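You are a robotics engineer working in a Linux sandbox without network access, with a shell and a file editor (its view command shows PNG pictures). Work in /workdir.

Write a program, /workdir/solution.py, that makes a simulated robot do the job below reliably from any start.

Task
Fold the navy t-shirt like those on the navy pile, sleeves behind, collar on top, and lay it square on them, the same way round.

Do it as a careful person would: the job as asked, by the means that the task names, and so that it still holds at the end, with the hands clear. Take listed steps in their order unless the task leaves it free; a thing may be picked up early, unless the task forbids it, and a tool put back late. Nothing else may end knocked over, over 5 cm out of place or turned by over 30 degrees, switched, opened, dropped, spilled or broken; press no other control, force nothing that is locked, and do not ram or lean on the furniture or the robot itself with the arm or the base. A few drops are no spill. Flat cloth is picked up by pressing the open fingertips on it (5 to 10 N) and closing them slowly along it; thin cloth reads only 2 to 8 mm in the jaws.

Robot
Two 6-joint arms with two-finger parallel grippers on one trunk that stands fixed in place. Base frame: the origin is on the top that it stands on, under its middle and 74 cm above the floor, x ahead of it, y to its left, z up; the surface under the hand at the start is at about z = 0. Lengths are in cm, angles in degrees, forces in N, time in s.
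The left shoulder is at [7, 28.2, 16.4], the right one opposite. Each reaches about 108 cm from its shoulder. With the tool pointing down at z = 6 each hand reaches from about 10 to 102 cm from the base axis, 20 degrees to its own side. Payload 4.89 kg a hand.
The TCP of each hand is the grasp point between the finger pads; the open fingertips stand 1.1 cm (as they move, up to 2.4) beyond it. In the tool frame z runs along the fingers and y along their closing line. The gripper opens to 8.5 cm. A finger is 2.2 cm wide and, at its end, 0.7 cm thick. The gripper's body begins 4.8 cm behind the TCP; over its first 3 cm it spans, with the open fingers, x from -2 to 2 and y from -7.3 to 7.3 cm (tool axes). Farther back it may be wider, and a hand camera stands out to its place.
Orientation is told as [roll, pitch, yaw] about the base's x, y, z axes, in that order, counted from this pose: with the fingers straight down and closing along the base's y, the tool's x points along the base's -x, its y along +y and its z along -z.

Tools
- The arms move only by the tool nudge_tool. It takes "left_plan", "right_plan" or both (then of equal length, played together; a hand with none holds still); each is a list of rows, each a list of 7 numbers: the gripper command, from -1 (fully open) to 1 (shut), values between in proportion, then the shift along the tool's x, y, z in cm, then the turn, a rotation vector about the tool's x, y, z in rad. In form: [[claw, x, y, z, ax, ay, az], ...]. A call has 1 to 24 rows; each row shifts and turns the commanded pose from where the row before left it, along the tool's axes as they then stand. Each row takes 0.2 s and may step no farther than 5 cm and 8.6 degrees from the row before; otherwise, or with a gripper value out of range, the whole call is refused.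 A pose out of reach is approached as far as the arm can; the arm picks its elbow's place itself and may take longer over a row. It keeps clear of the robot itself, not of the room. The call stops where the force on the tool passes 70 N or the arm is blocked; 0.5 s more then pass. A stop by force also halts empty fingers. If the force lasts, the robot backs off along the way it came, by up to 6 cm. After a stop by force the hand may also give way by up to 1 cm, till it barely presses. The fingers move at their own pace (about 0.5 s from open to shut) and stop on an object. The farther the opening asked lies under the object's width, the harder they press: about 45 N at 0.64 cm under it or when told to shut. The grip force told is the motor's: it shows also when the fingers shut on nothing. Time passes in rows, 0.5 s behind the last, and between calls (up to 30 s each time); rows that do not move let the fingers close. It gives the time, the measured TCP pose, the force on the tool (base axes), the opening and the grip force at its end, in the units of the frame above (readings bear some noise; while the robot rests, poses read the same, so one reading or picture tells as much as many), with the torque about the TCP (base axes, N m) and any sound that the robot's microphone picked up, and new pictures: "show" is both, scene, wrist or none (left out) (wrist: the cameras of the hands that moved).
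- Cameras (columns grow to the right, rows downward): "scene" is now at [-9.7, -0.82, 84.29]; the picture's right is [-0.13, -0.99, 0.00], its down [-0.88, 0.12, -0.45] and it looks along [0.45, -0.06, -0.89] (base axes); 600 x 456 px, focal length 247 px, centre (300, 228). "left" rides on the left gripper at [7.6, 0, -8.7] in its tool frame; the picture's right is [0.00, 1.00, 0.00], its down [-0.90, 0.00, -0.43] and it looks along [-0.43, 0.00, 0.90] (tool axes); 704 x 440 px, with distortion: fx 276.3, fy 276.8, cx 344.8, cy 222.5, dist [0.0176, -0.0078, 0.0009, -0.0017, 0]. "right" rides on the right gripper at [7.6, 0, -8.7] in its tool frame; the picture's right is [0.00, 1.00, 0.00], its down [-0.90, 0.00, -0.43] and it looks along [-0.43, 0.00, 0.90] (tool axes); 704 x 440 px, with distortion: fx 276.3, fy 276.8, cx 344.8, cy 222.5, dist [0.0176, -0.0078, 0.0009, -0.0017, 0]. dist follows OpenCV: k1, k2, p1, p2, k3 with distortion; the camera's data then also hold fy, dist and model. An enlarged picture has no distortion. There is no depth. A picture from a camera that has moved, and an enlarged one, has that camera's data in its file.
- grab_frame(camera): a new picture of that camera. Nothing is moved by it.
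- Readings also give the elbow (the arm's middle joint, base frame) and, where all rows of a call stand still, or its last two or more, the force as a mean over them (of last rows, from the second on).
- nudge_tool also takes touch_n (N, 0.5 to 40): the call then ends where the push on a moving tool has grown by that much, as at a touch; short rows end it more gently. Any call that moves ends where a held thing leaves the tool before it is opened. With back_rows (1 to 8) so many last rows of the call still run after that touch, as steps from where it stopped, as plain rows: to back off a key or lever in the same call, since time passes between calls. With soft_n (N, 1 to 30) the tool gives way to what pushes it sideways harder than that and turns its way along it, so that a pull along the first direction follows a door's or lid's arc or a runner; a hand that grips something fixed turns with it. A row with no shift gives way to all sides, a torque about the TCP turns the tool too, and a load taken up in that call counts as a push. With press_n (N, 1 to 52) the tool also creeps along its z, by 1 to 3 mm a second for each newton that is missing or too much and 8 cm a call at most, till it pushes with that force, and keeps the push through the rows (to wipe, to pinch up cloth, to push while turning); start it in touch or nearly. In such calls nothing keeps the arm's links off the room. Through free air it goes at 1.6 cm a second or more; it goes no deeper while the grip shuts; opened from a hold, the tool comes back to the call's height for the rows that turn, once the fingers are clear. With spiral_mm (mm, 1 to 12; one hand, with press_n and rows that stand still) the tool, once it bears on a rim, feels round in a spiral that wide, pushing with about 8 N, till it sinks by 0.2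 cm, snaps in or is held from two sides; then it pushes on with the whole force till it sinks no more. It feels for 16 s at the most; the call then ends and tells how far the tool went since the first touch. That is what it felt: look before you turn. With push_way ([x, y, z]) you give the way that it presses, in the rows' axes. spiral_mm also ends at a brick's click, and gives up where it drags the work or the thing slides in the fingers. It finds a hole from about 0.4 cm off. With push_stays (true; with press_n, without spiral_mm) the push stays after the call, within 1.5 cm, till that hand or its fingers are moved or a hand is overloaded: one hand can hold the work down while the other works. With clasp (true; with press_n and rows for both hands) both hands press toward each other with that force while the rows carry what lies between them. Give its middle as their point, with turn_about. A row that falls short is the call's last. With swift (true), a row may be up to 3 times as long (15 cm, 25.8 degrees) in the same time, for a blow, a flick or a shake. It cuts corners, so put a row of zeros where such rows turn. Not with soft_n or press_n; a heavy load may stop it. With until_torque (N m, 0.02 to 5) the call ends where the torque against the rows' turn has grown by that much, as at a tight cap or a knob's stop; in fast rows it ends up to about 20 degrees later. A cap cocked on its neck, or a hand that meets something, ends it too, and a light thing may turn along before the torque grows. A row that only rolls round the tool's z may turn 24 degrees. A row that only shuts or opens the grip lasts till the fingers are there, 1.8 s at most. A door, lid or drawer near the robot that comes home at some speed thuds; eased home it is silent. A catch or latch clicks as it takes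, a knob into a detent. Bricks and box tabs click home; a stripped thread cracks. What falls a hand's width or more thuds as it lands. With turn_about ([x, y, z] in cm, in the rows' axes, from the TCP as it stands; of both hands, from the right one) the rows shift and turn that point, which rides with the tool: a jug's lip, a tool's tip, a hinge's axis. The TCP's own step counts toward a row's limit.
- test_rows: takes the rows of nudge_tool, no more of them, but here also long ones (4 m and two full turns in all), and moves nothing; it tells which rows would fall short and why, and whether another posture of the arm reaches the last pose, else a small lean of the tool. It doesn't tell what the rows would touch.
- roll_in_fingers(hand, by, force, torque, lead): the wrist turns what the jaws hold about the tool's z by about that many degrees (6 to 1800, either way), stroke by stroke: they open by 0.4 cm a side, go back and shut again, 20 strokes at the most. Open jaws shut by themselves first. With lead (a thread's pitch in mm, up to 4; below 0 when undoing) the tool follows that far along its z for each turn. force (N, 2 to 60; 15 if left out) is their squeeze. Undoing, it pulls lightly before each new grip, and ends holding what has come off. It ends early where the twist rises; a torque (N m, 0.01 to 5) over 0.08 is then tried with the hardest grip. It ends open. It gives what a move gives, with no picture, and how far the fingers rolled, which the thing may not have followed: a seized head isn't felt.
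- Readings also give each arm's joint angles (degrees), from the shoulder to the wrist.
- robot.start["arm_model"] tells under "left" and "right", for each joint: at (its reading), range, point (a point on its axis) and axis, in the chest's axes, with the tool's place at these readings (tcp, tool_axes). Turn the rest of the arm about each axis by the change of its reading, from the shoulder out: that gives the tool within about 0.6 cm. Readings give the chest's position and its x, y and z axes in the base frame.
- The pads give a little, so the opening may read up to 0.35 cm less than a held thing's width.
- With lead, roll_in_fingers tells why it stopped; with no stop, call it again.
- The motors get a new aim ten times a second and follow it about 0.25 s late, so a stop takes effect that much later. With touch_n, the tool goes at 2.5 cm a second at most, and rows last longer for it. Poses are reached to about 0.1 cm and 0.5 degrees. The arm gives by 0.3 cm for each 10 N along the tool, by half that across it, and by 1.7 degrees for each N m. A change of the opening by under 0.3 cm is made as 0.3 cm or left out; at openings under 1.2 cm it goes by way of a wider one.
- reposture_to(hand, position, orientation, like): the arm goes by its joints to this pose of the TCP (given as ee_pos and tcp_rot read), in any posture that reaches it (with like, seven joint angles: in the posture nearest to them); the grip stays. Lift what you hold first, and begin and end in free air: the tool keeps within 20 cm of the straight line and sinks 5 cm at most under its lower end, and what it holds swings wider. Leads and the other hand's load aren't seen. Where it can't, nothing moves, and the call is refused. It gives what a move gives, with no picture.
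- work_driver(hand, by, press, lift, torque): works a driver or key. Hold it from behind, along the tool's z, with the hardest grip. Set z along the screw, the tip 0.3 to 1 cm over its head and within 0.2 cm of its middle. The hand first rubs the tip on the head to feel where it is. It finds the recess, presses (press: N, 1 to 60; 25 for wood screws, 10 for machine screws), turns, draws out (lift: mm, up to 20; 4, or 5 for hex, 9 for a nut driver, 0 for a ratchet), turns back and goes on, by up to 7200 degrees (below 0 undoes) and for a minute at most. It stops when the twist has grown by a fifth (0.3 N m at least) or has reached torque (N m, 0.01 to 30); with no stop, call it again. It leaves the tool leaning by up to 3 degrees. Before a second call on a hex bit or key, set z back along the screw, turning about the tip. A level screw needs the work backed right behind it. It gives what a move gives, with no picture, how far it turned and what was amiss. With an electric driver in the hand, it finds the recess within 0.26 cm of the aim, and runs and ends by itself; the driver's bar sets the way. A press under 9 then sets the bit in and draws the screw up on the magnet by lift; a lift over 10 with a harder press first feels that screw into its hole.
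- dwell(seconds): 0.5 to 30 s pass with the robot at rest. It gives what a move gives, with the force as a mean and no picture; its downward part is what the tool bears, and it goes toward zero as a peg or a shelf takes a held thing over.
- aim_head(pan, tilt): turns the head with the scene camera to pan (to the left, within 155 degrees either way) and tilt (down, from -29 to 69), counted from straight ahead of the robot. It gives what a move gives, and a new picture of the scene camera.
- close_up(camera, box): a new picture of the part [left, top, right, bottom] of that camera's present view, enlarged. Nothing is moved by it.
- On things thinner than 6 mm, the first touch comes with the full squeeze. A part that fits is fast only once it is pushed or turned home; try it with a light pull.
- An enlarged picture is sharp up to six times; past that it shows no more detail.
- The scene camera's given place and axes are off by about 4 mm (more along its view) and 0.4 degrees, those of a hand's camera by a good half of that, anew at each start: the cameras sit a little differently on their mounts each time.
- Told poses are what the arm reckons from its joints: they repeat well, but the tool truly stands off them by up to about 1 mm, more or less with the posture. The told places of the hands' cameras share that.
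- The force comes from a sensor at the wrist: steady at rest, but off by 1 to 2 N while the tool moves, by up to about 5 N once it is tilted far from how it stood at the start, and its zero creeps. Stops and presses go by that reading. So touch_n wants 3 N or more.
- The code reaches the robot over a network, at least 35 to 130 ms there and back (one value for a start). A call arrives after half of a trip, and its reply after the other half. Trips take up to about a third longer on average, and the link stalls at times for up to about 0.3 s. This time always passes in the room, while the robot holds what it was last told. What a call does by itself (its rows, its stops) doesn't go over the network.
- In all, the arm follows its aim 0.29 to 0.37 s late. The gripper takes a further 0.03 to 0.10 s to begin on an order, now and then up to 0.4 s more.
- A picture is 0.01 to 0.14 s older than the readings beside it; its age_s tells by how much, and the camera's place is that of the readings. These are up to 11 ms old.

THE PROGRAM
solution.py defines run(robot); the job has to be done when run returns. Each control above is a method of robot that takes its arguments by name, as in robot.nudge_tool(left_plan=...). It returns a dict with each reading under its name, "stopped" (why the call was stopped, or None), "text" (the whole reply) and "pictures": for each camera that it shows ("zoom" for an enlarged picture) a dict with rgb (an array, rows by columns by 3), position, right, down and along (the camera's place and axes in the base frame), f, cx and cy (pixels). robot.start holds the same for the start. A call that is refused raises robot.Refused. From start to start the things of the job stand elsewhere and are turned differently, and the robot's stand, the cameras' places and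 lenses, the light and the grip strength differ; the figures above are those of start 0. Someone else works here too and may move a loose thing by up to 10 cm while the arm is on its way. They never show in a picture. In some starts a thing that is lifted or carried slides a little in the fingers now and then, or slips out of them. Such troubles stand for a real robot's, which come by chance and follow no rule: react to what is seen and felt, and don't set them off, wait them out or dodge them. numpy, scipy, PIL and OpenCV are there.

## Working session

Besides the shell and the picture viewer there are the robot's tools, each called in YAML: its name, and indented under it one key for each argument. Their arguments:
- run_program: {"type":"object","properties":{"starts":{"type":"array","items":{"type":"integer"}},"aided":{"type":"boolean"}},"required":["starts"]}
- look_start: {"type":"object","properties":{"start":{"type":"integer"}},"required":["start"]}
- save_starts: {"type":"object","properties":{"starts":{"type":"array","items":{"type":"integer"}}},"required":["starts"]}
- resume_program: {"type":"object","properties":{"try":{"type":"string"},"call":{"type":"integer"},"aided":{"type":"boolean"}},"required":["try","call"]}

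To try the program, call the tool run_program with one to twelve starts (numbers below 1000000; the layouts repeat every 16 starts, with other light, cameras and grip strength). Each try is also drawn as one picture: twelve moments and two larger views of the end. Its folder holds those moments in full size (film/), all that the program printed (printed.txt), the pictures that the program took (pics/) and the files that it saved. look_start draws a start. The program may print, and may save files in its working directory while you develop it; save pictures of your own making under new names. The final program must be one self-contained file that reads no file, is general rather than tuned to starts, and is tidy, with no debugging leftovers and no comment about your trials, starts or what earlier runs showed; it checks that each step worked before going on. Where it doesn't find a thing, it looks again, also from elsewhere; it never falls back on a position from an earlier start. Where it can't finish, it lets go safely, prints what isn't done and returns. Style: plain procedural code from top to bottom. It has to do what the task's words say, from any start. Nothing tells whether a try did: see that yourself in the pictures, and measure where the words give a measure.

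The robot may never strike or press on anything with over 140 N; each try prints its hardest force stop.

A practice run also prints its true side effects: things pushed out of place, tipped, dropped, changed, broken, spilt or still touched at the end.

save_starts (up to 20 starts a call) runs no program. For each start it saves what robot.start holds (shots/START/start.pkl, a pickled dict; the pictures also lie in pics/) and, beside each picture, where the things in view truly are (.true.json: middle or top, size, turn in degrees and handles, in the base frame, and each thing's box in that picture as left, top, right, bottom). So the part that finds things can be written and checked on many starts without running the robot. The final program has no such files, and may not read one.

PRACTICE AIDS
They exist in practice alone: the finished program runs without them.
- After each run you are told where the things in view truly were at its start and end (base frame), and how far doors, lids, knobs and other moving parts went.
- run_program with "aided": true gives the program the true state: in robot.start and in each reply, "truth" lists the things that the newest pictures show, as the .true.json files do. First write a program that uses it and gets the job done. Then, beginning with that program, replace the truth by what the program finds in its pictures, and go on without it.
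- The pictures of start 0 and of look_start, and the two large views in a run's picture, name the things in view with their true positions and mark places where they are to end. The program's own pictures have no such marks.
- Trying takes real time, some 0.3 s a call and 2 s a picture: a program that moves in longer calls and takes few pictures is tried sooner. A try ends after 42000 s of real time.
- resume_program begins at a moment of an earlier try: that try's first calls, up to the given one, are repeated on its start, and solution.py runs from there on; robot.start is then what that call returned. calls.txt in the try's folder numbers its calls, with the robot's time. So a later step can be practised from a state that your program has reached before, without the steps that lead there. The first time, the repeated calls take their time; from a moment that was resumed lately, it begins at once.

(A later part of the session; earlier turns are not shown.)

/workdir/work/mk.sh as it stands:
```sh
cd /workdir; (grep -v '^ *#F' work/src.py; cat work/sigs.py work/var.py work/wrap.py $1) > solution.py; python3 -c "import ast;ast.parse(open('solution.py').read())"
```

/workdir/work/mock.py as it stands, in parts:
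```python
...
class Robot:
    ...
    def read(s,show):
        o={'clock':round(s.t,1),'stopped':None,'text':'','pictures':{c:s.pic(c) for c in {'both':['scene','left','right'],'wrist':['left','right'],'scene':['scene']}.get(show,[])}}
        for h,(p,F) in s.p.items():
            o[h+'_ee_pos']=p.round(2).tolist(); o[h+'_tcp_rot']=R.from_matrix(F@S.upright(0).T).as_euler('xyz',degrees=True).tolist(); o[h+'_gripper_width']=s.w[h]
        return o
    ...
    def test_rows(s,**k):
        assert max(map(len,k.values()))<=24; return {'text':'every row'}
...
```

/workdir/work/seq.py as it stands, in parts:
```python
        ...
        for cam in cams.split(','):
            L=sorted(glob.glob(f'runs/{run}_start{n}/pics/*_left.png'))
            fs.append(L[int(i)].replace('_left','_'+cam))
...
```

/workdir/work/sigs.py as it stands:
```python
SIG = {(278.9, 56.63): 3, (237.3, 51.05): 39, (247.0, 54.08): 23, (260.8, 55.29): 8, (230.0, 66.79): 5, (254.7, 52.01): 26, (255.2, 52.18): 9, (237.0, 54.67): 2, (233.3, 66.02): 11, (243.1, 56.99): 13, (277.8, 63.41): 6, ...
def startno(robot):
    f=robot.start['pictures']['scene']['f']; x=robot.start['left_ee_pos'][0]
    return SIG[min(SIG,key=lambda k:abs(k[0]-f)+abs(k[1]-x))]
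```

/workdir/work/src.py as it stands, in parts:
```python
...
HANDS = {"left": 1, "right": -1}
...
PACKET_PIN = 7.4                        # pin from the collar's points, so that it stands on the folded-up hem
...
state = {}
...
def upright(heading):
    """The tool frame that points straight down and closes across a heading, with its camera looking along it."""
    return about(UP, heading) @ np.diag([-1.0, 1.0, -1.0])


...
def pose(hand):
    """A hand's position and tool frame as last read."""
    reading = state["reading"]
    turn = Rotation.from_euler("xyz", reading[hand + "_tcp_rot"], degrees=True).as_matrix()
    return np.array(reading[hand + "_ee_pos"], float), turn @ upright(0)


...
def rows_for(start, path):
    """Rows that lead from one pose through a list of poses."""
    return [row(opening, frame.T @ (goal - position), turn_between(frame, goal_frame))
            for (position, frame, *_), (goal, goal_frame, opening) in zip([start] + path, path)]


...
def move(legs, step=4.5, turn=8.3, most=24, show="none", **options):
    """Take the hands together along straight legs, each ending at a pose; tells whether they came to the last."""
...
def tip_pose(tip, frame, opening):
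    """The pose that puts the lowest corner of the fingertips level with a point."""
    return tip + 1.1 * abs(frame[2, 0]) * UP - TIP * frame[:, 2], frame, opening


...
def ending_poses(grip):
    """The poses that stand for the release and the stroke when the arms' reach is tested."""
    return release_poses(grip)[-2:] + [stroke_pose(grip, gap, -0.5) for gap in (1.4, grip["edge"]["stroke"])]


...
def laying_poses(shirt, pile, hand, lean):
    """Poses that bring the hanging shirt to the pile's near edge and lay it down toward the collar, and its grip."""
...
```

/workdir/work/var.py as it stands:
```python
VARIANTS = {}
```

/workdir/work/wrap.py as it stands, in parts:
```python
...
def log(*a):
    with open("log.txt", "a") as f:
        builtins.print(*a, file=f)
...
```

run_program:
  starts: [220,221,222,223,224,225,226,227,228,229,230,232]

```text
start 220: the program ran to its end; ended at 160 s after 79 calls; force stops 0; side effects: none; picture: runs/061_start220/film.png
truly, at the start (base frame, cm): navy t-shirt middle [33.1, 7.0, 0.2], its own corners (two of the hem, then the upper outer ends) [[10.0, -9.7, 0.2], [10.0, 23.6, 0.2], [44.6, 32.2, 0.3], [44.6, -18.2, 0.3]], the middle of its top edge [53.4, 7.0, 0.2], 100% lying open; mailing bags pack middle [57.5, 50.0, 1.8], turned -90.0 degrees; folded red t-shirt middle [31.5, 45.8, 3.1], turned -89.0 degrees; folded red t-shirt middle [31.9, 45.1, 1.0], turned -91.0 degrees; tissue paper pack middle [57.5, -36.0, 1.8], turned -90.0 degrees
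truly, at the end (base frame, cm): navy t-shirt middle [30.3, -33.6, 7.4], its own corners (two of the hem, then the upper outer ends) [[40.2, -31.2, 7.4], [39.6, -36.9, 7.1], [30.4, -29.3, 7.9], [34.0, -38.1, 7.2]], the middle of its top edge [41.4, -33.0, 6.9], 27% lying open; folded navy t-shirt middle [31.4, -33.4, 5.2], turned -91.0 degrees; folded navy t-shirt middle [31.4, -33.4, 3.1], turned -90.0 degrees; folded navy t-shirt middle [31.8, -34.1, 1.0], turned -92.0 degrees; tissue paper pack middle [57.5, -36.0, 1.8], turned -90.0 degrees

start 221: the program ran to its end; ended at 149 s after 74 calls; force stops 0; side effects: none; picture: runs/061_start221/film.png
truly, at the start (base frame, cm): navy t-shirt middle [38.1, 2.0, 0.2], its own corners (two of the hem, then the upper outer ends) [[15.0, -14.7, 0.2], [15.0, 18.6, 0.2], [49.6, 27.2, 0.3], [49.6, -23.2, 0.3]], the middle of its top edge [58.4, 2.0, 0.2], 100% lying open; mailing bags pack middle [62.5, 45.0, 1.8], turned -90.0 degrees; folded red t-shirt middle [36.5, 40.8, 3.1], turned -89.0 degrees; folded red t-shirt middle [36.9, 40.1, 1.0], turned -91.0 degrees; tissue paper pack middle [62.5, -41.0, 1.8], turned -90.0 degrees; folded navy t-shirt middle [32.7, -40.5, 5.2], turned -113.0 degrees; folded navy t-shirt middle [32.4, -40.3, 3.1], turned -112.0 degrees; folded navy t-shirt middle [32.7, -40.8, 1.0], turned -115.0 degrees
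truly, at the end (base frame, cm): navy t-shirt middle [32.1, -39.4, 7.3], its own corners (two of the hem, then the upper outer ends) [[41.6, -39.1, 7.1], [39.1, -46.0, 7.4], [35.7, -36.0, 7.7], [35.2, -44.3, 7.1]], the middle of its top edge [41.9, -45.1, 6.5], 28% lying open; folded navy t-shirt middle [32.7, -40.5, 5.2], turned -113.0 degrees; folded navy t-shirt middle [32.4, -40.3, 3.1], turned -112.0 degrees; folded navy t-shirt middle [32.7, -40.8, 1.0], turned -115.0 degrees; tissue paper pack middle [62.5, -41.0, 1.8], turned -90.0 degrees; microfibre lens cloth middle [28.1, -81.2, 16.1], its own corners [[18.3, -72.8, 16.2], [19.6, -90.5, 16.1], [37.3, -89.3, 16.2], [36.0, -71.7, 16.1]], 100% lying open; lens cleaner bottle middle [61.8, -77.0, 21.4], turned -70.0 degrees

start 222: the program ran to its end; ended at 146 s after 79 calls; force stops 0; side effects: none; picture: runs/061_start222/film.png
truly, at the start (base frame, cm): navy t-shirt middle [38.1, 12.0, 0.2], its own corners (two of the hem, then the upper outer ends) [[15.0, -4.7, 0.2], [15.0, 28.6, 0.2], [49.6, 37.2, 0.3], [49.6, -13.2, 0.3]], the middle of its top edge [58.4, 12.0, 0.2], 100% lying open; folded red t-shirt middle [36.5, 50.8, 3.1], turned -89.0 degrees; folded red t-shirt middle [36.9, 50.1, 1.0], turned -91.0 degrees; mailing bags pack middle [62.5, 55.0, 1.8], turned -90.0 degrees; tissue paper pack middle [62.5, -31.0, 1.8], turned -90.0 degrees; folded navy t-shirt middle [24.2, -20.6, 5.2], turned -109.0 degrees; folded navy t-shirt middle [23.9, -20.7, 3.1], turned -108.0 degrees
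truly, at the end (base frame, cm): navy t-shirt middle [23.2, -20.3, 7.3], its own corners (two of the hem, then the upper outer ends) [[33.2, -19.7, 7.6], [30.1, -26.1, 7.2], [26.0, -16.2, 7.7], [25.7, -25.7, 7.5]], the middle of its top edge [33.7, -23.9, 6.4], 28% lying open; folded navy t-shirt middle [24.2, -20.6, 5.2], turned -109.0 degrees; folded navy t-shirt middle [23.9, -20.7, 3.1], turned -108.0 degrees; folded navy t-shirt middle [24.3, -21.2, 1.0], turned -110.0 degrees; tissue paper pack middle [62.5, -31.0, 1.8], turned -90.0 degrees; folded red t-shirt middle [36.5, 50.8, 3.1], turned -89.0 degrees; folded red t-shirt middle [36.9, 50.1, 1.0], turned -91.0 degrees

start 223: the program ran to its end; ended at 152 s after 78 calls; force stops 0; side effects: none; picture: runs/061_start223/film.png
truly, at the start (base frame, cm): navy t-shirt middle [38.1, 12.0, 0.2], its own corners (two of the hem, then the upper outer ends) [[15.0, -4.7, 0.2], [15.0, 28.6, 0.2], [49.6, 37.2, 0.3], [49.6, -13.2, 0.3]], the middle of its top edge [58.4, 12.0, 0.2], 100% lying open; folded red t-shirt middle [36.5, 50.8, 3.1], turned -89.0 degrees; mailing bags pack middle [62.5, 55.0, 1.8], turned -90.0 degrees; folded red t-shirt middle [36.9, 50.1, 1.0], turned -91.0 degrees; folded navy t-shirt middle [27.4, -25.9, 5.2], turned -89.0 degrees; folded navy t-shirt middle [27.5, -25.7, 3.1], turned -88.0 degrees; folded navy t-shirt middle [28.0, -26.5, 1.0], turned -90.0 degrees; tissue paper pack middle [62.5, -31.0, 1.8], turned -90.0 degrees
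truly, at the end (base frame, cm): navy t-shirt middle [26.4, -25.3, 7.4], its own corners (two of the hem, then the upper outer ends) [[35.1, -21.9, 7.3], [35.5, -28.4, 7.3], [27.0, -21.6, 7.5], [29.8, -28.0, 7.1]], the middle of its top edge [37.9, -25.5, 6.4], 28% lying open; folded navy t-shirt middle [27.4, -25.9, 5.2], turned -89.0 degrees; folded navy t-shirt middle [27.5, -25.7, 3.1], turned -87.0 degrees; folded navy t-shirt middle [28.0, -26.5, 1.0], turned -90.0 degrees; tissue paper pack middle [62.5, -31.0, 1.8], turned -90.0 degrees

start 224: the program ran to its end; ended at 139 s after 73 calls; force stops 0; side effects: none; picture: runs/061_start224/film.png
truly, at the start (base frame, cm): navy t-shirt middle [38.1, 2.0, 0.2], its own corners (two of the hem, then the upper outer ends) [[15.0, -14.7, 0.2], [15.0, 18.6, 0.2], [49.6, 27.2, 0.3], [49.6, -23.2, 0.3]], the middle of its top edge [58.4, 2.0, 0.2], 100% lying open; tissue paper pack middle [62.5, -41.0, 1.8], turned -90.0 degrees; mailing bags pack middle [62.5, 45.0, 1.8], turned -90.0 degrees; folded navy t-shirt middle [32.2, -34.9, 5.2], turned -105.0 degrees; folded navy t-shirt middle [32.0, -35.4, 3.1], turned -103.0 degrees; folded red t-shirt middle [36.5, 40.8, 3.1], turned -89.0 degrees; folded red t-shirt middle [36.9, 40.1, 1.0], turned -91.0 degrees; folded navy t-shirt middle [32.4, -35.9, 1.0], turned -106.0 degrees
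truly, at the end (base frame, cm): navy t-shirt middle [30.9, -35.2, 7.5], its own corners (two of the hem, then the upper outer ends) [[40.8, -33.9, 7.7], [38.6, -40.0, 7.7], [31.6, -31.0, 8.2], [33.4, -39.4, 7.2]], the middle of its top edge [41.5, -37.6, 6.6], 27% lying open; folded navy t-shirt middle [32.3, -34.9, 5.2], turned -105.0 degrees; folded navy t-shirt middle [32.0, -35.4, 3.1], turned -103.0 degrees; folded navy t-shirt middle [32.4, -35.9, 1.0], turned -106.0 degrees; tissue paper pack middle [62.5, -41.0, 1.8], turned -90.0 degrees

start 225: the program ran to its end; ended at 146 s after 77 calls; force stops 0; side effects: none; picture: runs/061_start225/film.png
truly, at the start (base frame, cm): navy t-shirt middle [38.1, 12.0, 0.2], its own corners (two of the hem, then the upper outer ends) [[15.0, -4.7, 0.2], [15.0, 28.6, 0.2], [49.6, 37.2, 0.3], [49.6, -13.2, 0.3]], the middle of its top edge [58.4, 12.0, 0.2], 100% lying open; mailing bags pack middle [62.5, 55.0, 1.8], turned -90.0 degrees; folded red t-shirt middle [36.5, 50.8, 3.1], turned -89.0 degrees; folded red t-shirt middle [36.9, 50.1, 1.0], turned -91.0 degrees; tissue paper pack middle [62.5, -31.0, 1.8], turned -90.0 degrees; folded navy t-shirt middle [36.5, -28.4, 5.2], turned -96.0 degrees; folded navy t-shirt middle [36.3, -28.8, 3.1], turned -95.0 degrees; folded navy t-shirt middle [36.8, -29.6, 1.0], turned -98.0 degrees
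truly, at the end (base frame, cm): navy t-shirt middle [35.6, -29.0, 7.5], its own corners (two of the hem, then the upper outer ends) [[45.1, -27.1, 7.9], [44.1, -32.7, 7.0], [36.6, -25.1, 7.9], [38.5, -33.5, 7.6]], the middle of its top edge [46.2, -29.4, 6.5], 26% lying open; folded navy t-shirt middle [36.5, -28.4, 5.2], turned -96.0 degrees; folded navy t-shirt middle [36.3, -28.8, 3.1], turned -95.0 degrees; folded navy t-shirt middle [36.8, -29.6, 1.0], turned -98.0 degrees; tissue paper pack middle [62.5, -31.0, 1.8], turned -90.0 degrees; lens cleaner pump middle [61.8, -67.0, 28.0], slid to -0.0 (shut 0.0, open 0.6); lens cleaner bottle middle [61.8, -67.0, 21.4], turned -70.0 degrees; microfibre lens cloth middle [28.1, -71.2, 16.1], its own corners [[18.3, -62.8, 16.2], [19.6, -80.5, 16.1], [37.3, -79.3, 16.2], [36.0, -61.7, 16.1]], 100% lying open
truly, parts that move: lens cleaner pump slides from 0 (shut) to 6 (open) mm: -0 at the start, -0 to -0 on the way, -0 at the end

start 226: the program ran to its end; ended at 147 s after 74 calls; force stops 0; side effects: none; picture: runs/061_start226/film.png
truly, at the start (base frame, cm): navy t-shirt middle [38.1, 2.0, 0.2], its own corners (two of the hem, then the upper outer ends) [[15.0, -14.7, 0.2], [15.0, 18.6, 0.2], [49.6, 27.2, 0.3], [49.6, -23.2, 0.3]], the middle of its top edge [58.4, 2.0, 0.2], 100% lying open; mailing bags pack middle [62.5, 45.0, 1.8], turned -90.0 degrees; folded red t-shirt middle [36.5, 40.8, 3.1], turned -89.0 degrees; folded red t-shirt middle [36.9, 40.1, 1.0], turned -91.0 degrees; tissue paper pack middle [62.5, -41.0, 1.8], turned -90.0 degrees; folded navy t-shirt middle [34.6, -39.6, 5.2], turned -102.0 degrees; folded navy t-shirt middle [34.4, -40.2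, 3.1], turned -101.0 degrees; folded navy t-shirt middle [34.8, -40.7, 1.0], turned -103.0 degrees
truly, at the end (base frame, cm): navy t-shirt middle [33.1, -39.1, 7.5], its own corners (two of the hem, then the upper outer ends) [[43.1, -37.4, 7.2], [40.7, -43.8, 7.7], [35.5, -35.1, 7.8], [36.0, -43.4, 7.2]], the middle of its top edge [43.8, -42.2, 7.1], 27% lying open; folded navy t-shirt middle [34.6, -39.6, 5.2], turned -102.0 degrees; folded navy t-shirt middle [34.4, -40.2, 3.1], turned -101.0 degrees; folded navy t-shirt middle [34.8, -40.7, 1.0], turned -103.0 degrees; tissue paper pack middle [62.5, -41.0, 1.8], turned -90.0 degrees; lens cleaner bottle middle [61.8, -77.0, 21.4], turned -70.0 degrees; microfibre lens cloth middle [28.1, -81.2, 16.1], its own corners [[18.3, -72.8, 16.2], [19.6, -90.5, 16.1], [37.3, -89.3, 16.2], [36.0, -71.7, 16.1]], 100% lying open

start 227: the program ran to its end; ended at 157 s after 87 calls; force stops 0; side effects: none; picture: runs/061_start227/film.png
truly, at the start (base frame, cm): navy t-shirt middle [38.1, 12.0, 0.2], its own corners (two of the hem, then the upper outer ends) [[15.0, -4.7, 0.2], [15.0, 28.6, 0.2], [49.6, 37.2, 0.3], [49.6, -13.2, 0.3]], the middle of its top edge [58.4, 12.0, 0.2], 100% lying open; mailing bags pack middle [62.5, 55.0, 1.8], turned -90.0 degrees; folded red t-shirt middle [36.5, 50.8, 3.1], turned -89.0 degrees; folded red t-shirt middle [36.9, 50.1, 1.0], turned -91.0 degrees; tissue paper pack middle [62.5, -31.0, 1.8], turned -90.0 degrees; folded navy t-shirt middle [26.6, -24.3, 5.2], turned -78.0 degrees; folded navy t-shirt middle [26.6, -23.9, 3.1], turned -77.0 degrees
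truly, at the end (base frame, cm): navy t-shirt middle [25.9, -24.0, 7.5], its own corners (two of the hem, then the upper outer ends) [[34.7, -18.8, 7.2], [35.7, -24.2, 7.7], [26.3, -19.7, 8.3], [28.6, -27.7, 7.2]], the middle of its top edge [36.2, -21.5, 7.0], 26% lying open; folded navy t-shirt middle [26.6, -24.3, 5.2], turned -78.0 degrees; folded navy t-shirt middle [26.6, -23.9, 3.1], turned -77.0 degrees; folded navy t-shirt middle [27.3, -24.2, 1.0], turned -80.0 degrees; tissue paper pack middle [62.5, -31.0, 1.8], turned -90.0 degrees

start 228: the program ran to its end; ended at 162 s after 96 calls; force stops 0; side effects: none; picture: runs/061_start228/film.png
truly, at the start (base frame, cm): navy t-shirt middle [38.1, 7.0, 0.2], its own corners (two of the hem, then the upper outer ends) [[15.0, -9.7, 0.2], [15.0, 23.6, 0.2], [49.6, 32.2, 0.3], [49.6, -18.2, 0.3]], the middle of its top edge [58.4, 7.0, 0.2], 100% lying open; folded red t-shirt middle [36.5, 45.8, 3.1], turned -89.0 degrees; mailing bags pack middle [62.5, 50.0, 1.8], turned -90.0 degrees; tissue paper pack middle [62.5, -36.0, 1.8], turned -90.0 degrees; folded red t-shirt middle [36.9, 45.1, 1.0], turned -91.0 degrees; folded navy t-shirt middle [26.6, -32.5, 5.2], turned -71.0 degrees; folded navy t-shirt middle [26.5, -32.7, 3.1], turned -70.0 degrees
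truly, at the end (base frame, cm): navy t-shirt middle [25.5, -33.0, 7.5], its own corners (two of the hem, then the upper outer ends) [[32.5, -25.6, 7.3], [34.4, -32.0, 7.3], [25.3, -27.9, 7.9], [30.4, -36.6, 7.2]], the middle of its top edge [36.0, -29.4, 6.8], 26% lying open; folded navy t-shirt middle [26.6, -32.5, 5.2], turned -71.0 degrees; folded navy t-shirt middle [26.5, -32.7, 3.1], turned -70.0 degrees; folded navy t-shirt middle [27.3, -32.8, 1.0], turned -72.0 degrees; tissue paper pack middle [62.5, -36.0, 1.8], turned -90.0 degrees; microfibre lens cloth middle [28.1, -76.2, 16.1], its own corners [[18.3, -67.8, 16.2], [19.6, -85.5, 16.1], [37.3, -84.3, 16.2], [36.0, -66.7, 16.1]], 100% lying open

start 229: the program ran to its end; ended at 145 s after 80 calls; force stops 0; side effects: none; picture: runs/061_start229/film.png
truly, at the start (base frame, cm): navy t-shirt middle [38.1, -8.0, 0.2], its own corners (two of the hem, then the upper outer ends) [[15.0, -24.7, 0.2], [15.0, 8.6, 0.2], [49.6, 17.2, 0.3], [49.6, -33.2, 0.3]], the middle of its top edge [58.4, -8.0, 0.2], 100% lying open; tissue paper pack middle [62.5, -51.0, 1.8], turned -90.0 degrees; mailing bags pack middle [62.5, 35.0, 1.8], turned -90.0 degrees; folded red t-shirt middle [36.5, 30.8, 3.1], turned -89.0 degrees; folded red t-shirt middle [36.9, 30.1, 1.0], turned -91.0 degrees; folded navy t-shirt middle [29.7, -48.2, 5.2], turned -105.0 degrees; folded navy t-shirt middle [29.4, -48.6, 3.1], turned -103.0 degrees
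truly, at the end (base frame, cm): navy t-shirt middle [29.1, -47.0, 7.4], its own corners (two of the hem, then the upper outer ends) [[38.8, -47.7, 7.2], [36.5, -52.5, 7.8], [32.3, -43.1, 7.6], [31.5, -52.6, 7.2]], the middle of its top edge [39.1, -50.3, 6.7], 26% lying open; folded navy t-shirt middle [29.7, -48.2, 5.2], turned -105.0 degrees; folded navy t-shirt middle [29.5, -48.7, 3.1], turned -103.0 degrees; folded navy t-shirt middle [29.9, -49.1, 1.0], turned -106.0 degrees; tissue paper pack middle [62.5, -51.0, 1.8], turned -90.0 degrees

start 230: the program ran to its end; ended at 148 s after 78 calls; force stops 0; side effects: none; picture: runs/061_start230/film.png
truly, at the start (base frame, cm): navy t-shirt middle [38.1, 12.0, 0.2], its own corners (two of the hem, then the upper outer ends) [[15.0, -4.7, 0.2], [15.0, 28.6, 0.2], [49.6, 37.2, 0.3], [49.6, -13.2, 0.3]], the middle of its top edge [58.4, 12.0, 0.2], 100% lying open; folded red t-shirt middle [36.5, 50.8, 3.1], turned -89.0 degrees; folded red t-shirt middle [36.9, 50.1, 1.0], turned -91.0 degrees; mailing bags pack middle [62.5, 55.0, 1.8], turned -90.0 degrees; tissue paper pack middle [62.5, -31.0, 1.8], turned -90.0 degrees; folded navy t-shirt middle [35.1, -27.0, 5.2], turned -95.0 degrees; folded navy t-shirt middle [34.9, -27.3, 3.1], turned -94.0 degrees; folded navy t-shirt middle [35.4, -28.1, 1.0], turned -97.0 degrees
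truly, at the end (base frame, cm): navy t-shirt middle [34.1, -26.2, 7.4], its own corners (two of the hem, then the upper outer ends) [[44.2, -23.1, 7.6], [43.0, -30.8, 7.2], [36.2, -21.4, 7.7], [37.2, -30.5, 7.1]], the middle of its top edge [45.1, -27.8, 6.4], 28% lying open; folded navy t-shirt middle [35.1, -27.0, 5.2], turned -95.0 degrees; folded navy t-shirt middle [34.9, -27.3, 3.1], turned -94.0 degrees; folded navy t-shirt middle [35.4, -28.1, 1.0], turned -97.0 degrees; tissue paper pack middle [62.5, -31.0, 1.8], turned -90.0 degrees

start 232: the program ran to its end; ended at 150 s after 79 calls; force stops 0; side effects: none; picture: runs/061_start232/film.png
truly, at the start (base frame, cm): navy t-shirt middle [38.1, 12.0, 0.2], its own corners (two of the hem, then the upper outer ends) [[15.0, -4.7, 0.2], [15.0, 28.6, 0.2], [49.6, 37.2, 0.3], [49.6, -13.2, 0.3]], the middle of its top edge [58.4, 12.0, 0.2], 100% lying open; folded red t-shirt middle [36.5, 50.8, 3.1], turned -89.0 degrees; folded red t-shirt middle [36.9, 50.1, 1.0], turned -91.0 degrees; mailing bags pack middle [62.5, 55.0, 1.8], turned -90.0 degrees; tissue paper pack middle [62.5, -31.0, 1.8], turned -90.0 degrees
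truly, at the end (base frame, cm): navy t-shirt middle [23.0, -22.5, 7.4], its own corners (two of the hem, then the upper outer ends) [[34.8, -19.8, 7.2], [30.7, -27.7, 7.7], [25.9, -18.3, 7.6], [25.0, -28.4, 7.2]], the middle of its top edge [33.7, -24.4, 6.8], 27% lying open; folded navy t-shirt middle [23.5, -22.8, 5.2], turned -104.0 degrees; folded navy t-shirt middle [23.3, -23.3, 3.1], turned -103.0 degrees; folded navy t-shirt middle [23.7, -23.8, 1.0], turned -105.0 degrees; tissue paper pack middle [62.5, -31.0, 1.8], turned -90.0 degrees
```

```bash
cd /workdir; S="220 221 222 223 224 225 226 227 228 229 230 232"; for s in $S; do echo "$s: $(cat runs/061_start$s/printed.txt | tr '\n' ' ' | cut -c1-200) pics $(ls runs/061_start$s/pics | wc -l)"; done; python3 work/me.py 061 $S; rm -rf runs/061*/__pycache__; for s in 227 228; do echo $s; awk '/^[0-9]/{printf "%s:%s%s ", $1,$2,($4=="nudge_tool"?"":"("substr($4,1,4)")")}' runs/061_start$s/calls.txt; echo; ls runs/061_start$s/pics/*left.png | sed 's/.*\///;s/_left.png//' | tr '\n' ' '; done
```

```text
220:  pics 92
221:  pics 88
222:  pics 88
223:  pics 88
224:  pics 88
225:  pics 88
226:  pics 88
227:  pics 92
228:  pics 94
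229:  pics 88
230:  pics 88
232:  pics 88
220 off pile edges: near -0.7 far -0.7 left -0.4 right +0.1 size 21.3 x 18.5 turn +1.0
221 off pile edges: near -0.6 far -0.7 left +1.3 right -0.8 size 21.7 x 19.4 turn -0.0
222 off pile edges: near -0.4 far -0.6 left +0.1 right +0.0 size 21.8 x 19.0 turn -0.4
223 off pile edges: near -0.3 far -0.6 left +1.2 right -0.7 size 22.0 x 19.4 turn +0.7
224 off pile edges: near -0.2 far -0.9 left -1.2 right +1.6 size 21.7 x 19.1 turn +0.8
225 off pile edges: near -0.7 far -0.7 left -0.9 right +1.1 size 21.4 x 19.1 turn -0.4
226 off pile edges: near -0.1 far -1.3 left +0.5 right +0.1 size 21.2 x 19.4 turn -1.8
227 off pile edges: near -1.0 far -0.3 left +1.1 right -0.4 size 21.5 x 19.6 turn +1.4
228 off pile edges: near -0.3 far -1.1 left -0.1 right +0.2 size 21.5 x 18.8 turn -1.2
229 off pile edges: near -1.0 far -0.6 left +1.9 right -1.6 size 21.3 x 18.8 turn -4.3
230 off pile edges: near -0.5 far -0.6 left +1.1 right -0.9 size 21.6 x 19.0 turn -2.5
232 off pile edges: near -0.3 far -0.5 left +0.3 right -0.2 size 21.6 x 19.3 turn -1.8
227
1:3.2 2:4.8 3:8.2 4:11.4 5:12.8 6:12.9(test) 7:13.0(test) 8:13.1(test) 9:13.2(test) 10:13.3(test) 11:13.3(test) 12:13.4(test) 13:16.9 14:18.9 15:20.2 16:23.3 17:23.4(test) 18:23.5(test) 19:23.6(test) 20:27.5 21:28.5 22:31.3 23:33.2 24:34.9 25:37.3 26:38.8 27:41.5 28:44.1 29:45.4 30:47.7 31:47.9(test) 32:51.7 33:52.9 34:55.0 35:56.9 36:58.6 37:60.9 38:62.3 39:65.1 40:67.6 41:69.6 42:72.7 43:72.8(test) 44:76.0 45:77.0 46:79.2 47:81.5 48:83.7 49:85.6 50:87.1 51:88.5 52:91.2 53:93.7 54:95.7 55:97.8 56:100.2 57:101.9 58:104.2 59:106.4 60:107.6 61:108.5 62:109.9 63:113.3 64:113.6(grab) 65:113.8(test) 66:117.5 67:118.5 68:121.2 69:123.3 70:125.6 71:125.6(grab) 72:125.9(test) 73:128.1 74:130.4 75:132.4 76:134.5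 77:136.7 78:138.4 79:140.5 80:142.0 81:143.1 82:144.5 83:147.2 84:149.7 85:151.7 86:155.2 87:156.8 
000 001 003 005 006 019 023 030 037 039 046 053 056 064 070 079 084 088 102 108 228
1:2.4 2:3.9 3:7.4 4:10.6 5:12.0 6:12.1(test) 7:12.2(test) 8:16.7 9:18.6 10:20.7 11:22.6 12:24.3 13:26.6 14:27.9 15:30.6 16:33.1 17:35.0 18:37.3 19:37.4(test) 20:41.3 21:42.3 22:44.4 23:46.3 24:48.0 25:50.3 26:51.6 27:54.3 28:56.8 29:58.1 30:61.2 31:61.3(test) 32:64.4 33:65.4 34:68.1 35:70.6 36:72.7 37:74.6 38:76.0 39:77.5 40:80.2 41:83.3 42:84.6 43:86.9 44:89.3 45:91.0 46:93.3 47:95.4 48:96.5 49:97.4 50:98.7 51:102.0 52:102.1(grab) 53:102.3(test) 54:102.4(test) 55:102.5(test) 56:102.5(test) 57:102.6(test) 58:102.6(test) 59:102.7(test) 60:102.8(test) 61:106.4 62:107.4 63:110.1 64:112.2 65:114.5 66:114.6(grab) 67:114.8(test) 68:114.8(test) 69:114.9(test) 70:115.0(test) 71:115.0(test) 72:115.1(test) 73:115.2(test) 74:115.2(test) 75:117.4 76:119.5 77:121.6 78:123.8 79:125.9 80:127.6 81:129.5 82:130.9 83:132.2 84:133.3 85:134.6 86:138.3 87:139.8 88:143.5 89:146.5 90:147.9 91:150.2 92:152.5 93:154.6 94:155.9 95:160.5 96:162.0 
000 001 003 005 006 009 016 023 025 032 038 041 049 055 064 076 080 101 104 116 
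```

View /workdir/work/v.png

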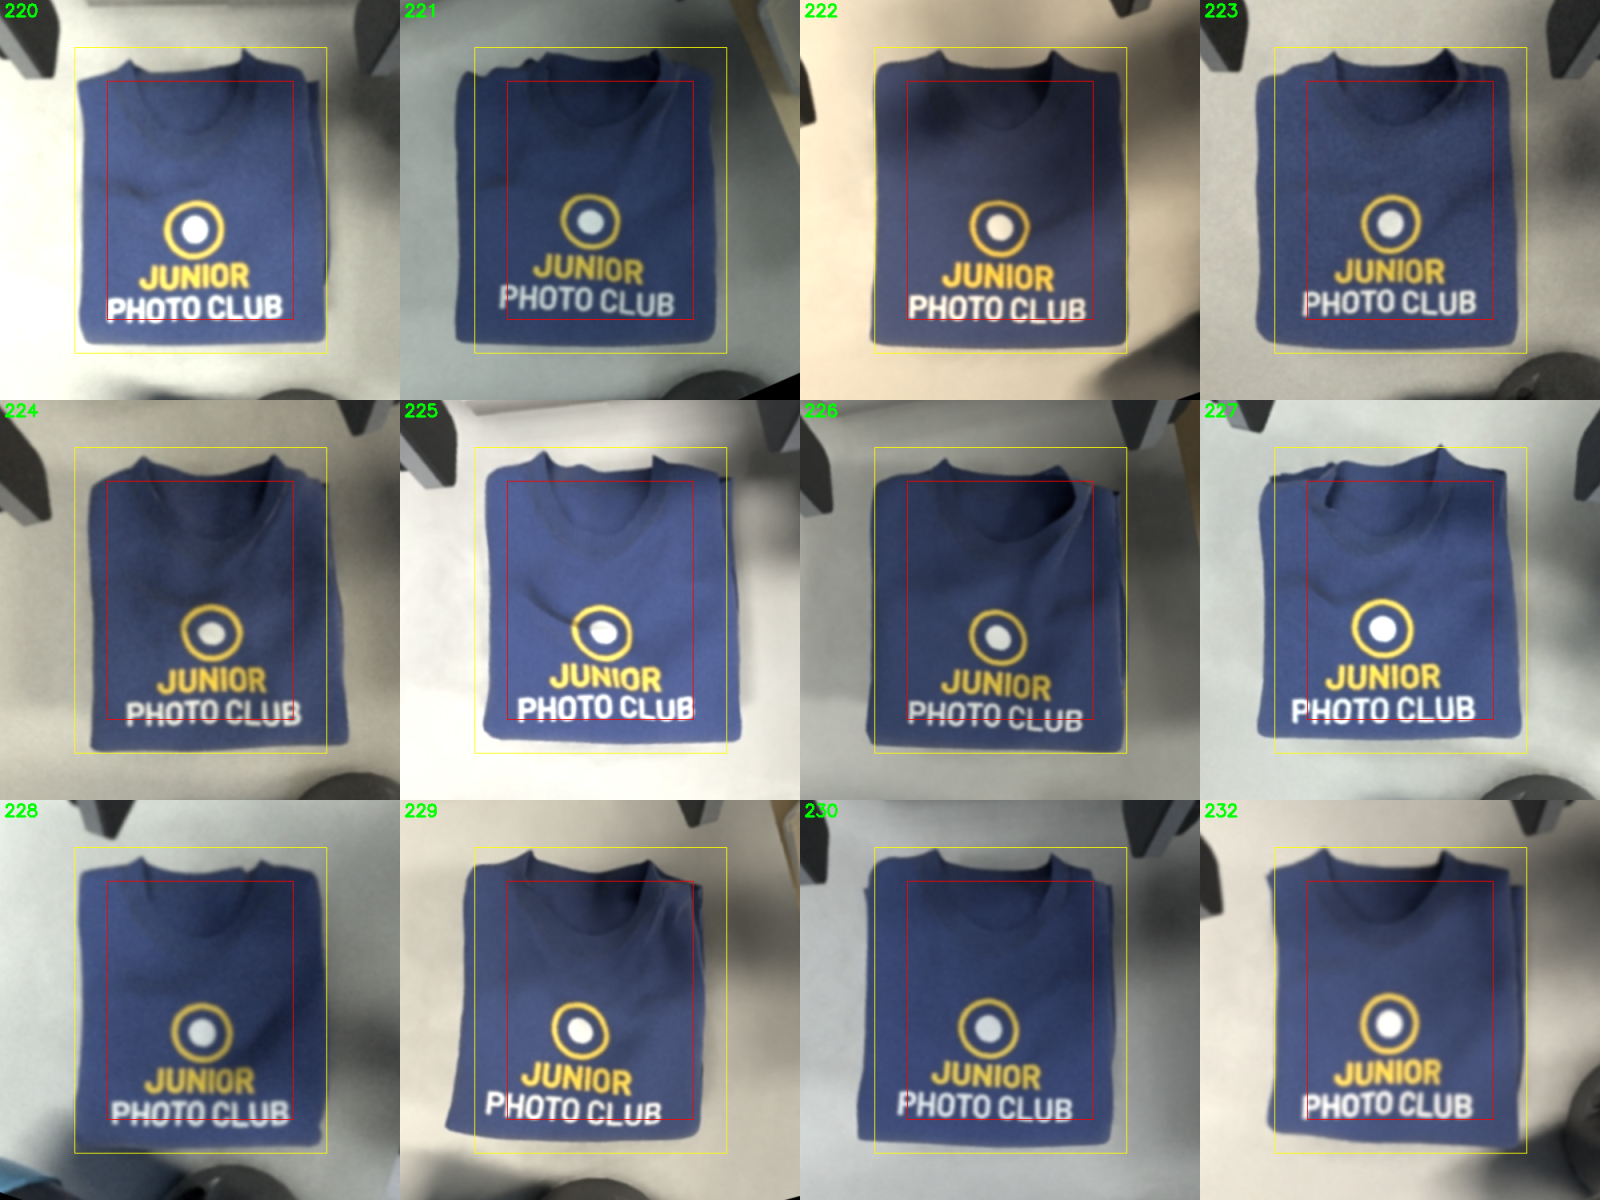

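```bash
cd /workdir; grep -hE '^(shape|neck|height)' runs/057_start94/log.txt runs/057_start106/log.txt runs/053_start100/log.txt| cut -c1-100; grep -n PILES work/kin.py | head -3; cat > work/dry2.py <<'E'

PILES = %s
def why(paths):
    plans = {hand + "_plan": rows_for(pose(hand), path) for hand, path in paths.items()}
    try: t = state["robot"].test_rows(**plans)["text"]
    except state["robot"].Refused as e: return "REFUSED " + str(e)[:80]
    return "" if "every row" in t else " ".join(t.split())[:330]
def run(robot):
    state.update(robot=robot, reading=robot.start, mounts={hand: np.zeros(3) for hand in HANDS}, doubted=[])
    rng = np.random.default_rng(1)
    move({h: [tip_pose(np.array([38, 4 + 6.5 * s, 26.0]), upright(180 + 90 * s), 0)] for h, s in HANDS.items()})
    for L in (4, 10, 8, 14, 3, 5, 13):
        for k in range(14 if L in (4, 10) else 6):
            x, y, a = PILES[L]
            d = rng.normal(0, [0.35, 0.35, 1.2]); length = rng.normal(22.9, 0.5); c = rng.normal(0, 0.4); half = rng.normal(6.2, 0.3)
            pile = {"middle": np.array([x + d[0], y + d[1], 0]), "heading": a + d[2], "height": 5.6 + rng.normal(0, 0.3)}
            shirt = {"length": length, "hang": length - PACKET_PIN, "centre": c, "shoulders": {h: c + s * half for h, s in HANDS.items()}}
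            res, first = None, []
            for ending in (slice(None), slice(2)):
                for lean in (0, 6, 10, 15, 21, 27, 36):
                    P = {}
                    for h in HANDS:
                        p, g = laying_poses(shirt, pile, h, lean); P[h] = p + ending_poses(g)[ending]
                    w = why(P)
                    if not w: res = (ending.stop, lean); break
                    first.append((ending.stop, lean, w))
                if res: break
            log("L", L, d.round(1), round(length, 1), round(c, 1), round(half, 1), "->", res)
            if res is None or res[0]:
                for f in first[:4] + first[7:9]: log("      ", *f)
E
python3 - <<'E'
import sys; sys.path.insert(0,'work')
from kin import PILES
s=open('work/dry2.py').read()%repr(PILES); open('work/dry2.py','w').write(s)
E
sh work/mk.sh work/dry2.py
```

```text
shape [ 24.1 -20.8   0. ] -18.2 22.0 18.3 [39.1   2.67] 0.916
height 5.7 print 30.7 [-4.3  2.1  0. ]
shape [46.7 12.1  0. ] 3.5 23.8 19.3 [58.16  5.17] 0.912
shape [46.8 11.9  0. ] 179.1 23.4 19.5 [10.68 56.04] 0.893
shape [ 24.1 -20.7   0. ] -18.4 21.9 18.4 [35.51  2.53] 0.916
shape [46.8 11.9  0. ] 179.1 23.4 19.5 [10.68 56.04] 0.893
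neck [ 4.3 -5.8] 0.0 3.4
shape [ 24.6 -21.3   0. ] -18.1 21.0 18.9 [28.19  2.99] 0.911
height 9.4 print 27.4 [-4.3  2.1  0. ]
shape [ 29.2 -35.5   0. ] 21.8 22.1 18.4 [36.57  2.53] 0.914
height 5.5 print 31.0 [-4.2 -2.1  0. ]
shape [46.5  1.9  0. ] 4.4 24.4 19.7 [58.2   3.68] 0.892
shape [46.6  0.8  0. ] 178.6 24.2 19.2 [ 2.3 57.6] 0.908
shape [ 29.3 -35.5   0. ] 22.0 22.1 18.4 [37.71  2.63] 0.913
shape [46.6  0.8  0. ] 178.6 24.2 19.2 [ 2.3 57.6] 0.908
neck [ 5.2 -5.2] 1.4 4.3
shape [ 29.1 -35.5   0. ] 21.4 21.6 19.2 [27.04  3.73] 0.897
height 8.8 print 25.6 [-4.2 -2.2  0. ]
shape [ 26.5 -32.1   0. ] 18.7 22.2 18.6 [10.43 10.87] 0.912
height 5.2 print 33.5 [-4.4 -2.   0. ]
shape [47.6  8.   0. ] 0.0 24.2 20.6 [10.92 11.9 ] 0.902
shape [47.9  7.6  0. ] -178.4 23.7 19.9 [11.67 10.78] 0.909
shape [ 26.6 -32.    0. ] 18.7 22.3 18.6 [10.42 10.9 ] 0.91
shape [47.9  7.6  0. ] -178.4 23.7 19.9 [11.67 10.78] 0.909
neck [ 4.  -6.3] 0.1 0.8
shape [ 26.8 -32.1   0. ] 16.3 20.9 18.9 [ 9.89 10.3 ] 0.938
height 8.5 print 27.0 [-4.5 -1.2  0. ]
4:PILES = [(32.2,-34.9,-15),(36.5,-28.4,-6),(34.6,-39.6,-12),(26.6,-24.3,12),(26.6,-32.5,19),(29.7,-48.2,-15),(35.1,-27,-5),(37.2,-39.5,-12),(23.5,-22.7,-14),(27.7,-25.3,-10),(29.9,-35.4,21),(38.3,-39.4,-6),(31.4,-33.4,-1),(32.7,-40.5,-23),(24.2,-20.6,-19),(27.4,-25.9,1)]
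28:    for i,(cx,cy,a) in enumerate(PILES):
```

run_program:
  starts: [228]
  aided: true

```text
start 228: the program ran to its end; ended at 11 s after 141 calls; force stops 0; side effects: none; picture: runs/062_start228/film.png
truly, at the start (base frame, cm): navy t-shirt middle [38.1, 7.0, 0.2], its own corners (two of the hem, then the upper outer ends) [[15.0, -9.7, 0.2], [15.0, 23.6, 0.2], [49.6, 32.2, 0.3], [49.6, -18.2, 0.3]], the middle of its top edge [58.4, 7.0, 0.2], 100% lying open; folded red t-shirt middle [36.5, 45.8, 3.1], turned -89.0 degrees; mailing bags pack middle [62.5, 50.0, 1.8], turned -90.0 degrees; tissue paper pack middle [62.5, -36.0, 1.8], turned -90.0 degrees; folded red t-shirt middle [36.9, 45.1, 1.0], turned -91.0 degrees; folded navy t-shirt middle [26.6, -32.5, 5.2], turned -71.0 degrees; folded navy t-shirt middle [26.5, -32.7, 3.1], turned -70.0 degrees
truly, at the end (base frame, cm): navy t-shirt middle [38.1, 7.0, 0.2], its own corners (two of the hem, then the upper outer ends) [[15.0, -9.7, 0.2], [15.0, 23.6, 0.2], [49.6, 32.2, 0.3], [49.6, -18.2, 0.3]], the middle of its top edge [58.4, 7.0, 0.2], 100% lying open; folded navy t-shirt middle [26.6, -32.5, 5.2], turned -71.0 degrees; folded navy t-shirt middle [26.5, -32.7, 3.1], turned -70.0 degrees; folded navy t-shirt middle [27.3, -32.8, 1.0], turned -72.0 degrees; folded red t-shirt middle [36.5, 45.8, 3.1], turned -89.0 degrees; folded red t-shirt middle [36.9, 45.1, 1.0], turned -91.0 degrees
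```

```bash
cd /workdir; cp work/final_061.py solution.py; cut -c1-330 runs/062_start228/log.txt | head -120
```

```text
L 4 [0.1 0.3 0.4] 22.2 0.4 6.3 -> (None, 0)
L 4 [0.2 0.1 0.4] 22.9 0.2 6.0 -> (None, 6)
L 4 [-0.2  0.2  0. ] 22.8 -0.3 6.1 -> (None, 36)
L 4 [-0.1  0.5  1.2] 21.5 -0.8 6.1 -> (None, 6)
L 4 [0.1 0.1 2.5] 22.3 -0.2 6.8 -> (2, 0)
       None 0 left hand would fall short: row 9 (row 9: the arm would meet the other arm; short by 2.0 cm and 2.0 degrees; no clear posture reaches the last pose from here; it does with the tool turned by [27.0, -13.0, 1.0] degrees about the base axes) right hand would fall short: row 9 (row 9: the arm would meet the other arm; 
       None 6 left hand would fall short: row 9 (row 9: the arm would meet the other arm; short by 1.2 cm and 1.0 degrees; no clear posture reaches the last pose from here; it does with the tool turned by [27.0, -13.0, 4.0] degrees about the base axes)
       None 10 right hand would fall short: row 9 (row 9: the arm would meet the robot's body; short by 0.5 cm and 1.0 degrees; another posture of the arm reaches the last pose)
       None 15 right hand would fall short: row 9 (row 9: the arm would meet the robot's body; short by 0.8 cm and 1.0 degrees; another posture of the arm reaches the last pose)
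L 4 [ 0.2 -0.2 -2. ] 23.0 0.0 5.8 -> (2, 0)
       None 0 left hand would fall short: row 9 (row 9: the arm would meet the other arm; short by 0.9 cm and 1.0 degrees; no clear posture reaches the last pose from here; it does with the tool turned by [26.0, -15.0, 1.0] degrees about the base axes)
       None 6 right hand would fall short: row 9 (row 9: the arm would meet the robot's body; short by 0.3 cm and 0.0 degrees; another posture of the arm reaches the last pose)
       None 10 right hand would fall short: row 9 (row 9: the arm would meet the robot's body; short by 0.5 cm and 1.0 degrees; another posture of the arm reaches the last pose)
       None 15 right hand would fall short: row 9 (row 9: the arm would meet the robot's body; short by 0.8 cm and 1.0 degrees; another posture of the arm reaches the last pose)
L 4 [-0.  -0.3 -0.1] 22.9 0.0 6.0 -> (None, 6)
L 4 [ 0.3  0.1 -1. ] 23.3 -0.2 6.5 -> (None, 36)
L 4 [ 0.3 -0.  -1.5] 22.7 0.0 6.3 -> (None, 36)
L 4 [-0.4  0.1 -0.6] 23.0 0.3 5.7 -> (None, 0)
L 4 [ 0.4 -0.1 -1. ] 23.3 0.1 6.5 -> (None, 6)
L 4 [-0.5 -0.  -0.5] 23.3 0.1 5.7 -> (2, 0)
       None 0 left hand would fall short: row 9 (row 9: the arm would meet the other arm; short by 1.4 cm and 2.0 degrees; no clear posture reaches the last pose from here; it does with the tool turned by [26.0, -14.0, 1.0] degrees about the base axes) right hand would fall short: row 9 (row 9: the arm would meet the other arm; 
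       None 6 right hand would fall short: row 9 (row 9: the arm would meet the robot's body; short by 0.6 cm and 1.0 degrees; another posture of the arm reaches the last pose)
       None 10 right hand would fall short: row 9 (row 9: the arm would meet the robot's body; short by 0.8 cm and 1.0 degrees; another posture of the arm reaches the last pose)
       None 15 right hand would fall short: row 9 (row 9: the arm would meet the robot's body; short by 0.9 cm and 1.0 degrees; another posture of the arm reaches the last pose)
L 4 [ 0.3  0.2 -0.8] 22.9 0.2 6.3 -> (None, 6)
L 4 [ 0.1 -0.  -0.3] 23.4 -0.9 6.2 -> (None, 6)
L 10 [-0.5  0.1 -0.8] 23.3 -0.1 6.4 -> (None, 6)
L 10 [ 0.1 -0.3 -1.8] 23.8 -0.0 6.0 -> (None, 6)
L 10 [-0.1  0.3  0. ] 22.9 -0.3 6.3 -> (None, 6)
L 10 [ 0.2  0.5 -1.8] 21.7 0.2 7.0 -> (None, 0)
L 10 [-0.4  0.2 -1. ] 22.6 -0.1 6.4 -> (None, 6)
L 10 [ 0.1 -0.1 -1. ] 22.7 -0.4 6.2 -> (None, 6)
L 10 [-0.4  0.5 -0.1] 22.9 0.2 6.1 -> (None, 6)
L 10 [ 0.1  0.1 -1.4] 23.3 -0.2 5.9 -> (None, 6)
L 10 [-0.1  0.6 -1.4] 23.0 -0.9 6.2 -> (None, 0)
L 10 [-0.1 -0.2  0.3] 23.3 0.3 6.8 -> (None, 0)
L 10 [-0.2 -0.  -0.1] 23.0 -0.0 6.3 -> (None, 6)
L 10 [ 0.3 -0.2 -1.4] 23.2 0.5 6.3 -> (None, 0)
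L 10 [-0.3  1.   1.1] 22.3 -0.3 6.2 -> (None, 6)
L 10 [ 0.1 -0.2  1.5] 23.4 -1.1 6.2 -> (None, 6)
L 8 [0.4 0.1 0.7] 22.4 0.7 6.8 -> (None, 6)
L 8 [ 0.1 -0.2 -0. ] 22.3 0.7 5.9 -> (None, 6)
L 8 [ 0.2 -0.2 -0.3] 22.6 -0.1 5.8 -> (None, 6)
L 8 [-0.1 -0.1  0.1] 22.8 0.3 6.1 -> (None, 6)
L 8 [-0.2 -0.2 -1.5] 23.2 -0.5 6.0 -> (None, 6)
L 8 [ 0.1 -0.1 -2.4] 23.1 0.1 5.8 -> (None, 0)
L 14 [-0.2 -0.4  0.1] 22.8 0.1 5.7 -> (None, 0)
L 14 [-0.2 -0.5  0.7] 22.7 0.1 6.1 -> (None, 0)
L 14 [ 0.1 -0.3  0.8] 22.7 -0.3 6.2 -> (None, 0)
L 14 [-0.1 -0.3  0.7] 22.0 -0.4 6.2 -> (None, 0)
L 14 [ 0.  -0.   1.1] 22.4 -0.3 6.3 -> (None, 0)
L 14 [ 1.1 -0.2 -0.9] 23.3 -0.0 5.7 -> (None, 0)
L 3 [ 0.3 -0.2 -0.3] 23.1 -0.4 6.3 -> (None, 0)
L 3 [-0.2 -0.5 -0.3] 22.5 0.4 6.2 -> (None, 0)
L 3 [ 0.   0.1 -0.9] 23.2 0.7 6.1 -> (None, 0)
L 3 [-0.1 -0.2 -0.8] 23.0 -0.1 6.6 -> (None, 0)
L 3 [ 0.1  0.3 -0.4] 23.6 -0.3 6.0 -> (None, 0)
L 3 [-0.  -0.5 -0. ] 22.1 0.6 6.2 -> (None, 0)
L 5 [-0.3 -0.1 -0.3] 22.4 -0.4 6.1 -> (None, 36)
L 5 [0.3 0.4 0. ] 23.1 -0.5 6.4 -> (None, 15)
L 5 [ 0.2  0.6 -2.7] 23.0 -0.4 6.4 -> (None, 15)
L 5 [-0.2  0.1  0.7] 22.9 -0.3 6.0 -> (None, 15)
L 5 [-0.  -0.6  1. ] 23.1 0.3 6.1 -> (None, 15)
L 5 [-0.4  0.2 -0.6] 23.2 0.4 6.0 -> (None, 15)
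L 13 [0.  0.4 0.9] 22.3 0.2 6.4 -> (None, 0)
L 13 [-0.6 -0.2  1.6] 22.2 -0.5 6.4 -> (None, 0)
L 13 [-0.2  0.2  0.1] 23.7 -0.0 6.5 -> (None, 0)
L 13 [-0.1 -0.   1.4] 23.2 -0.3 6.4 -> (None, 0)
L 13 [-0.  -0.1 -0.2] 22.1 0.1 6.3 -> (None, 0)
L 13 [ 0.3 -0.5 -0.7] 22.7 0.8 5.7 -> (None, 6)
```

```bash
cd /workdir; grep -h 'end pose' runs/0*/log.txt | cut -c1-40 | sort | uniq -c | sort -k1 -n -r | head -20; grep -lE 'end pose (15|21|27|36)' runs/0*/log.txt | tr '\n' ' '; for r in 058 061; do for f in runs/${r}_start*/calls.txt; do echo -n "${f:5:12}:$(awk '/grab/{n=0;next} /test/{n++} END{print n}' $f) "; done; echo; done
```

```text
    246 end pose 0
    133 end pose 0 slice(None, None, None)
     34 end pose 15
     28 end pose 6 slice(None, None, None)
     10 end pose 10 slice(None, None, None)
      6 end pose 0 15
      6 end pose 0 0
      4 end pose 15 slice(None, None, None)
      3 end pose 0 slice(None, 2, None)
      2 end pose 30 27
      2 end pose 0 27
      2 end pose 0 0 True L 17.5 
      1 end pose 45 15
      1 end pose 36 slice(None, None, None)
      1 end pose 35 28 True L 17.2 
      1 end pose 35 27 True L 16.9 
      1 end pose 35 0 True L 18.6 
      1 end pose 30 15
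      1 end pose 20 28 True L 17.3 
      1 end pose 0 28 True L 16.0 
runs/013_start5/log.txt runs/022_start13/log.txt runs/022_start5/log.txt runs/023_start13/log.txt runs/023_start5/log.txt runs/023_start7/log.txt runs/024_start13/log.txt runs/024_start4/log.txt runs/024_start5/log.txt runs/025_start29/log.txt runs/025_start5/log.txt runs/025_start7/log.txt runs/026_start13/log.txt runs/026_start29/log.txt runs/026_start5/log.txt runs/027_start5/log.txt runs/027_start8/log.txt runs/031_start5/log.txt runs/031_start8/log.txt runs/040_start4/log.txt runs/051_start85/log.txt runs/053_start101/log.txt 058_start208:1 058_start209:1 058_start210:1 058_start211:1 058_start212:2 058_start213:3 058_start214:1 058_start215:1 058_start216:2 058_start217:1 058_start218:1 058_start219:1 
061_start220:1 061_start221:1 061_start222:1 061_start223:1 061_start224:1 061_start225:1 061_start226:1 061_start227:1 061_start228:8 061_start229:3 061_start230:1 061_start232:2 
```

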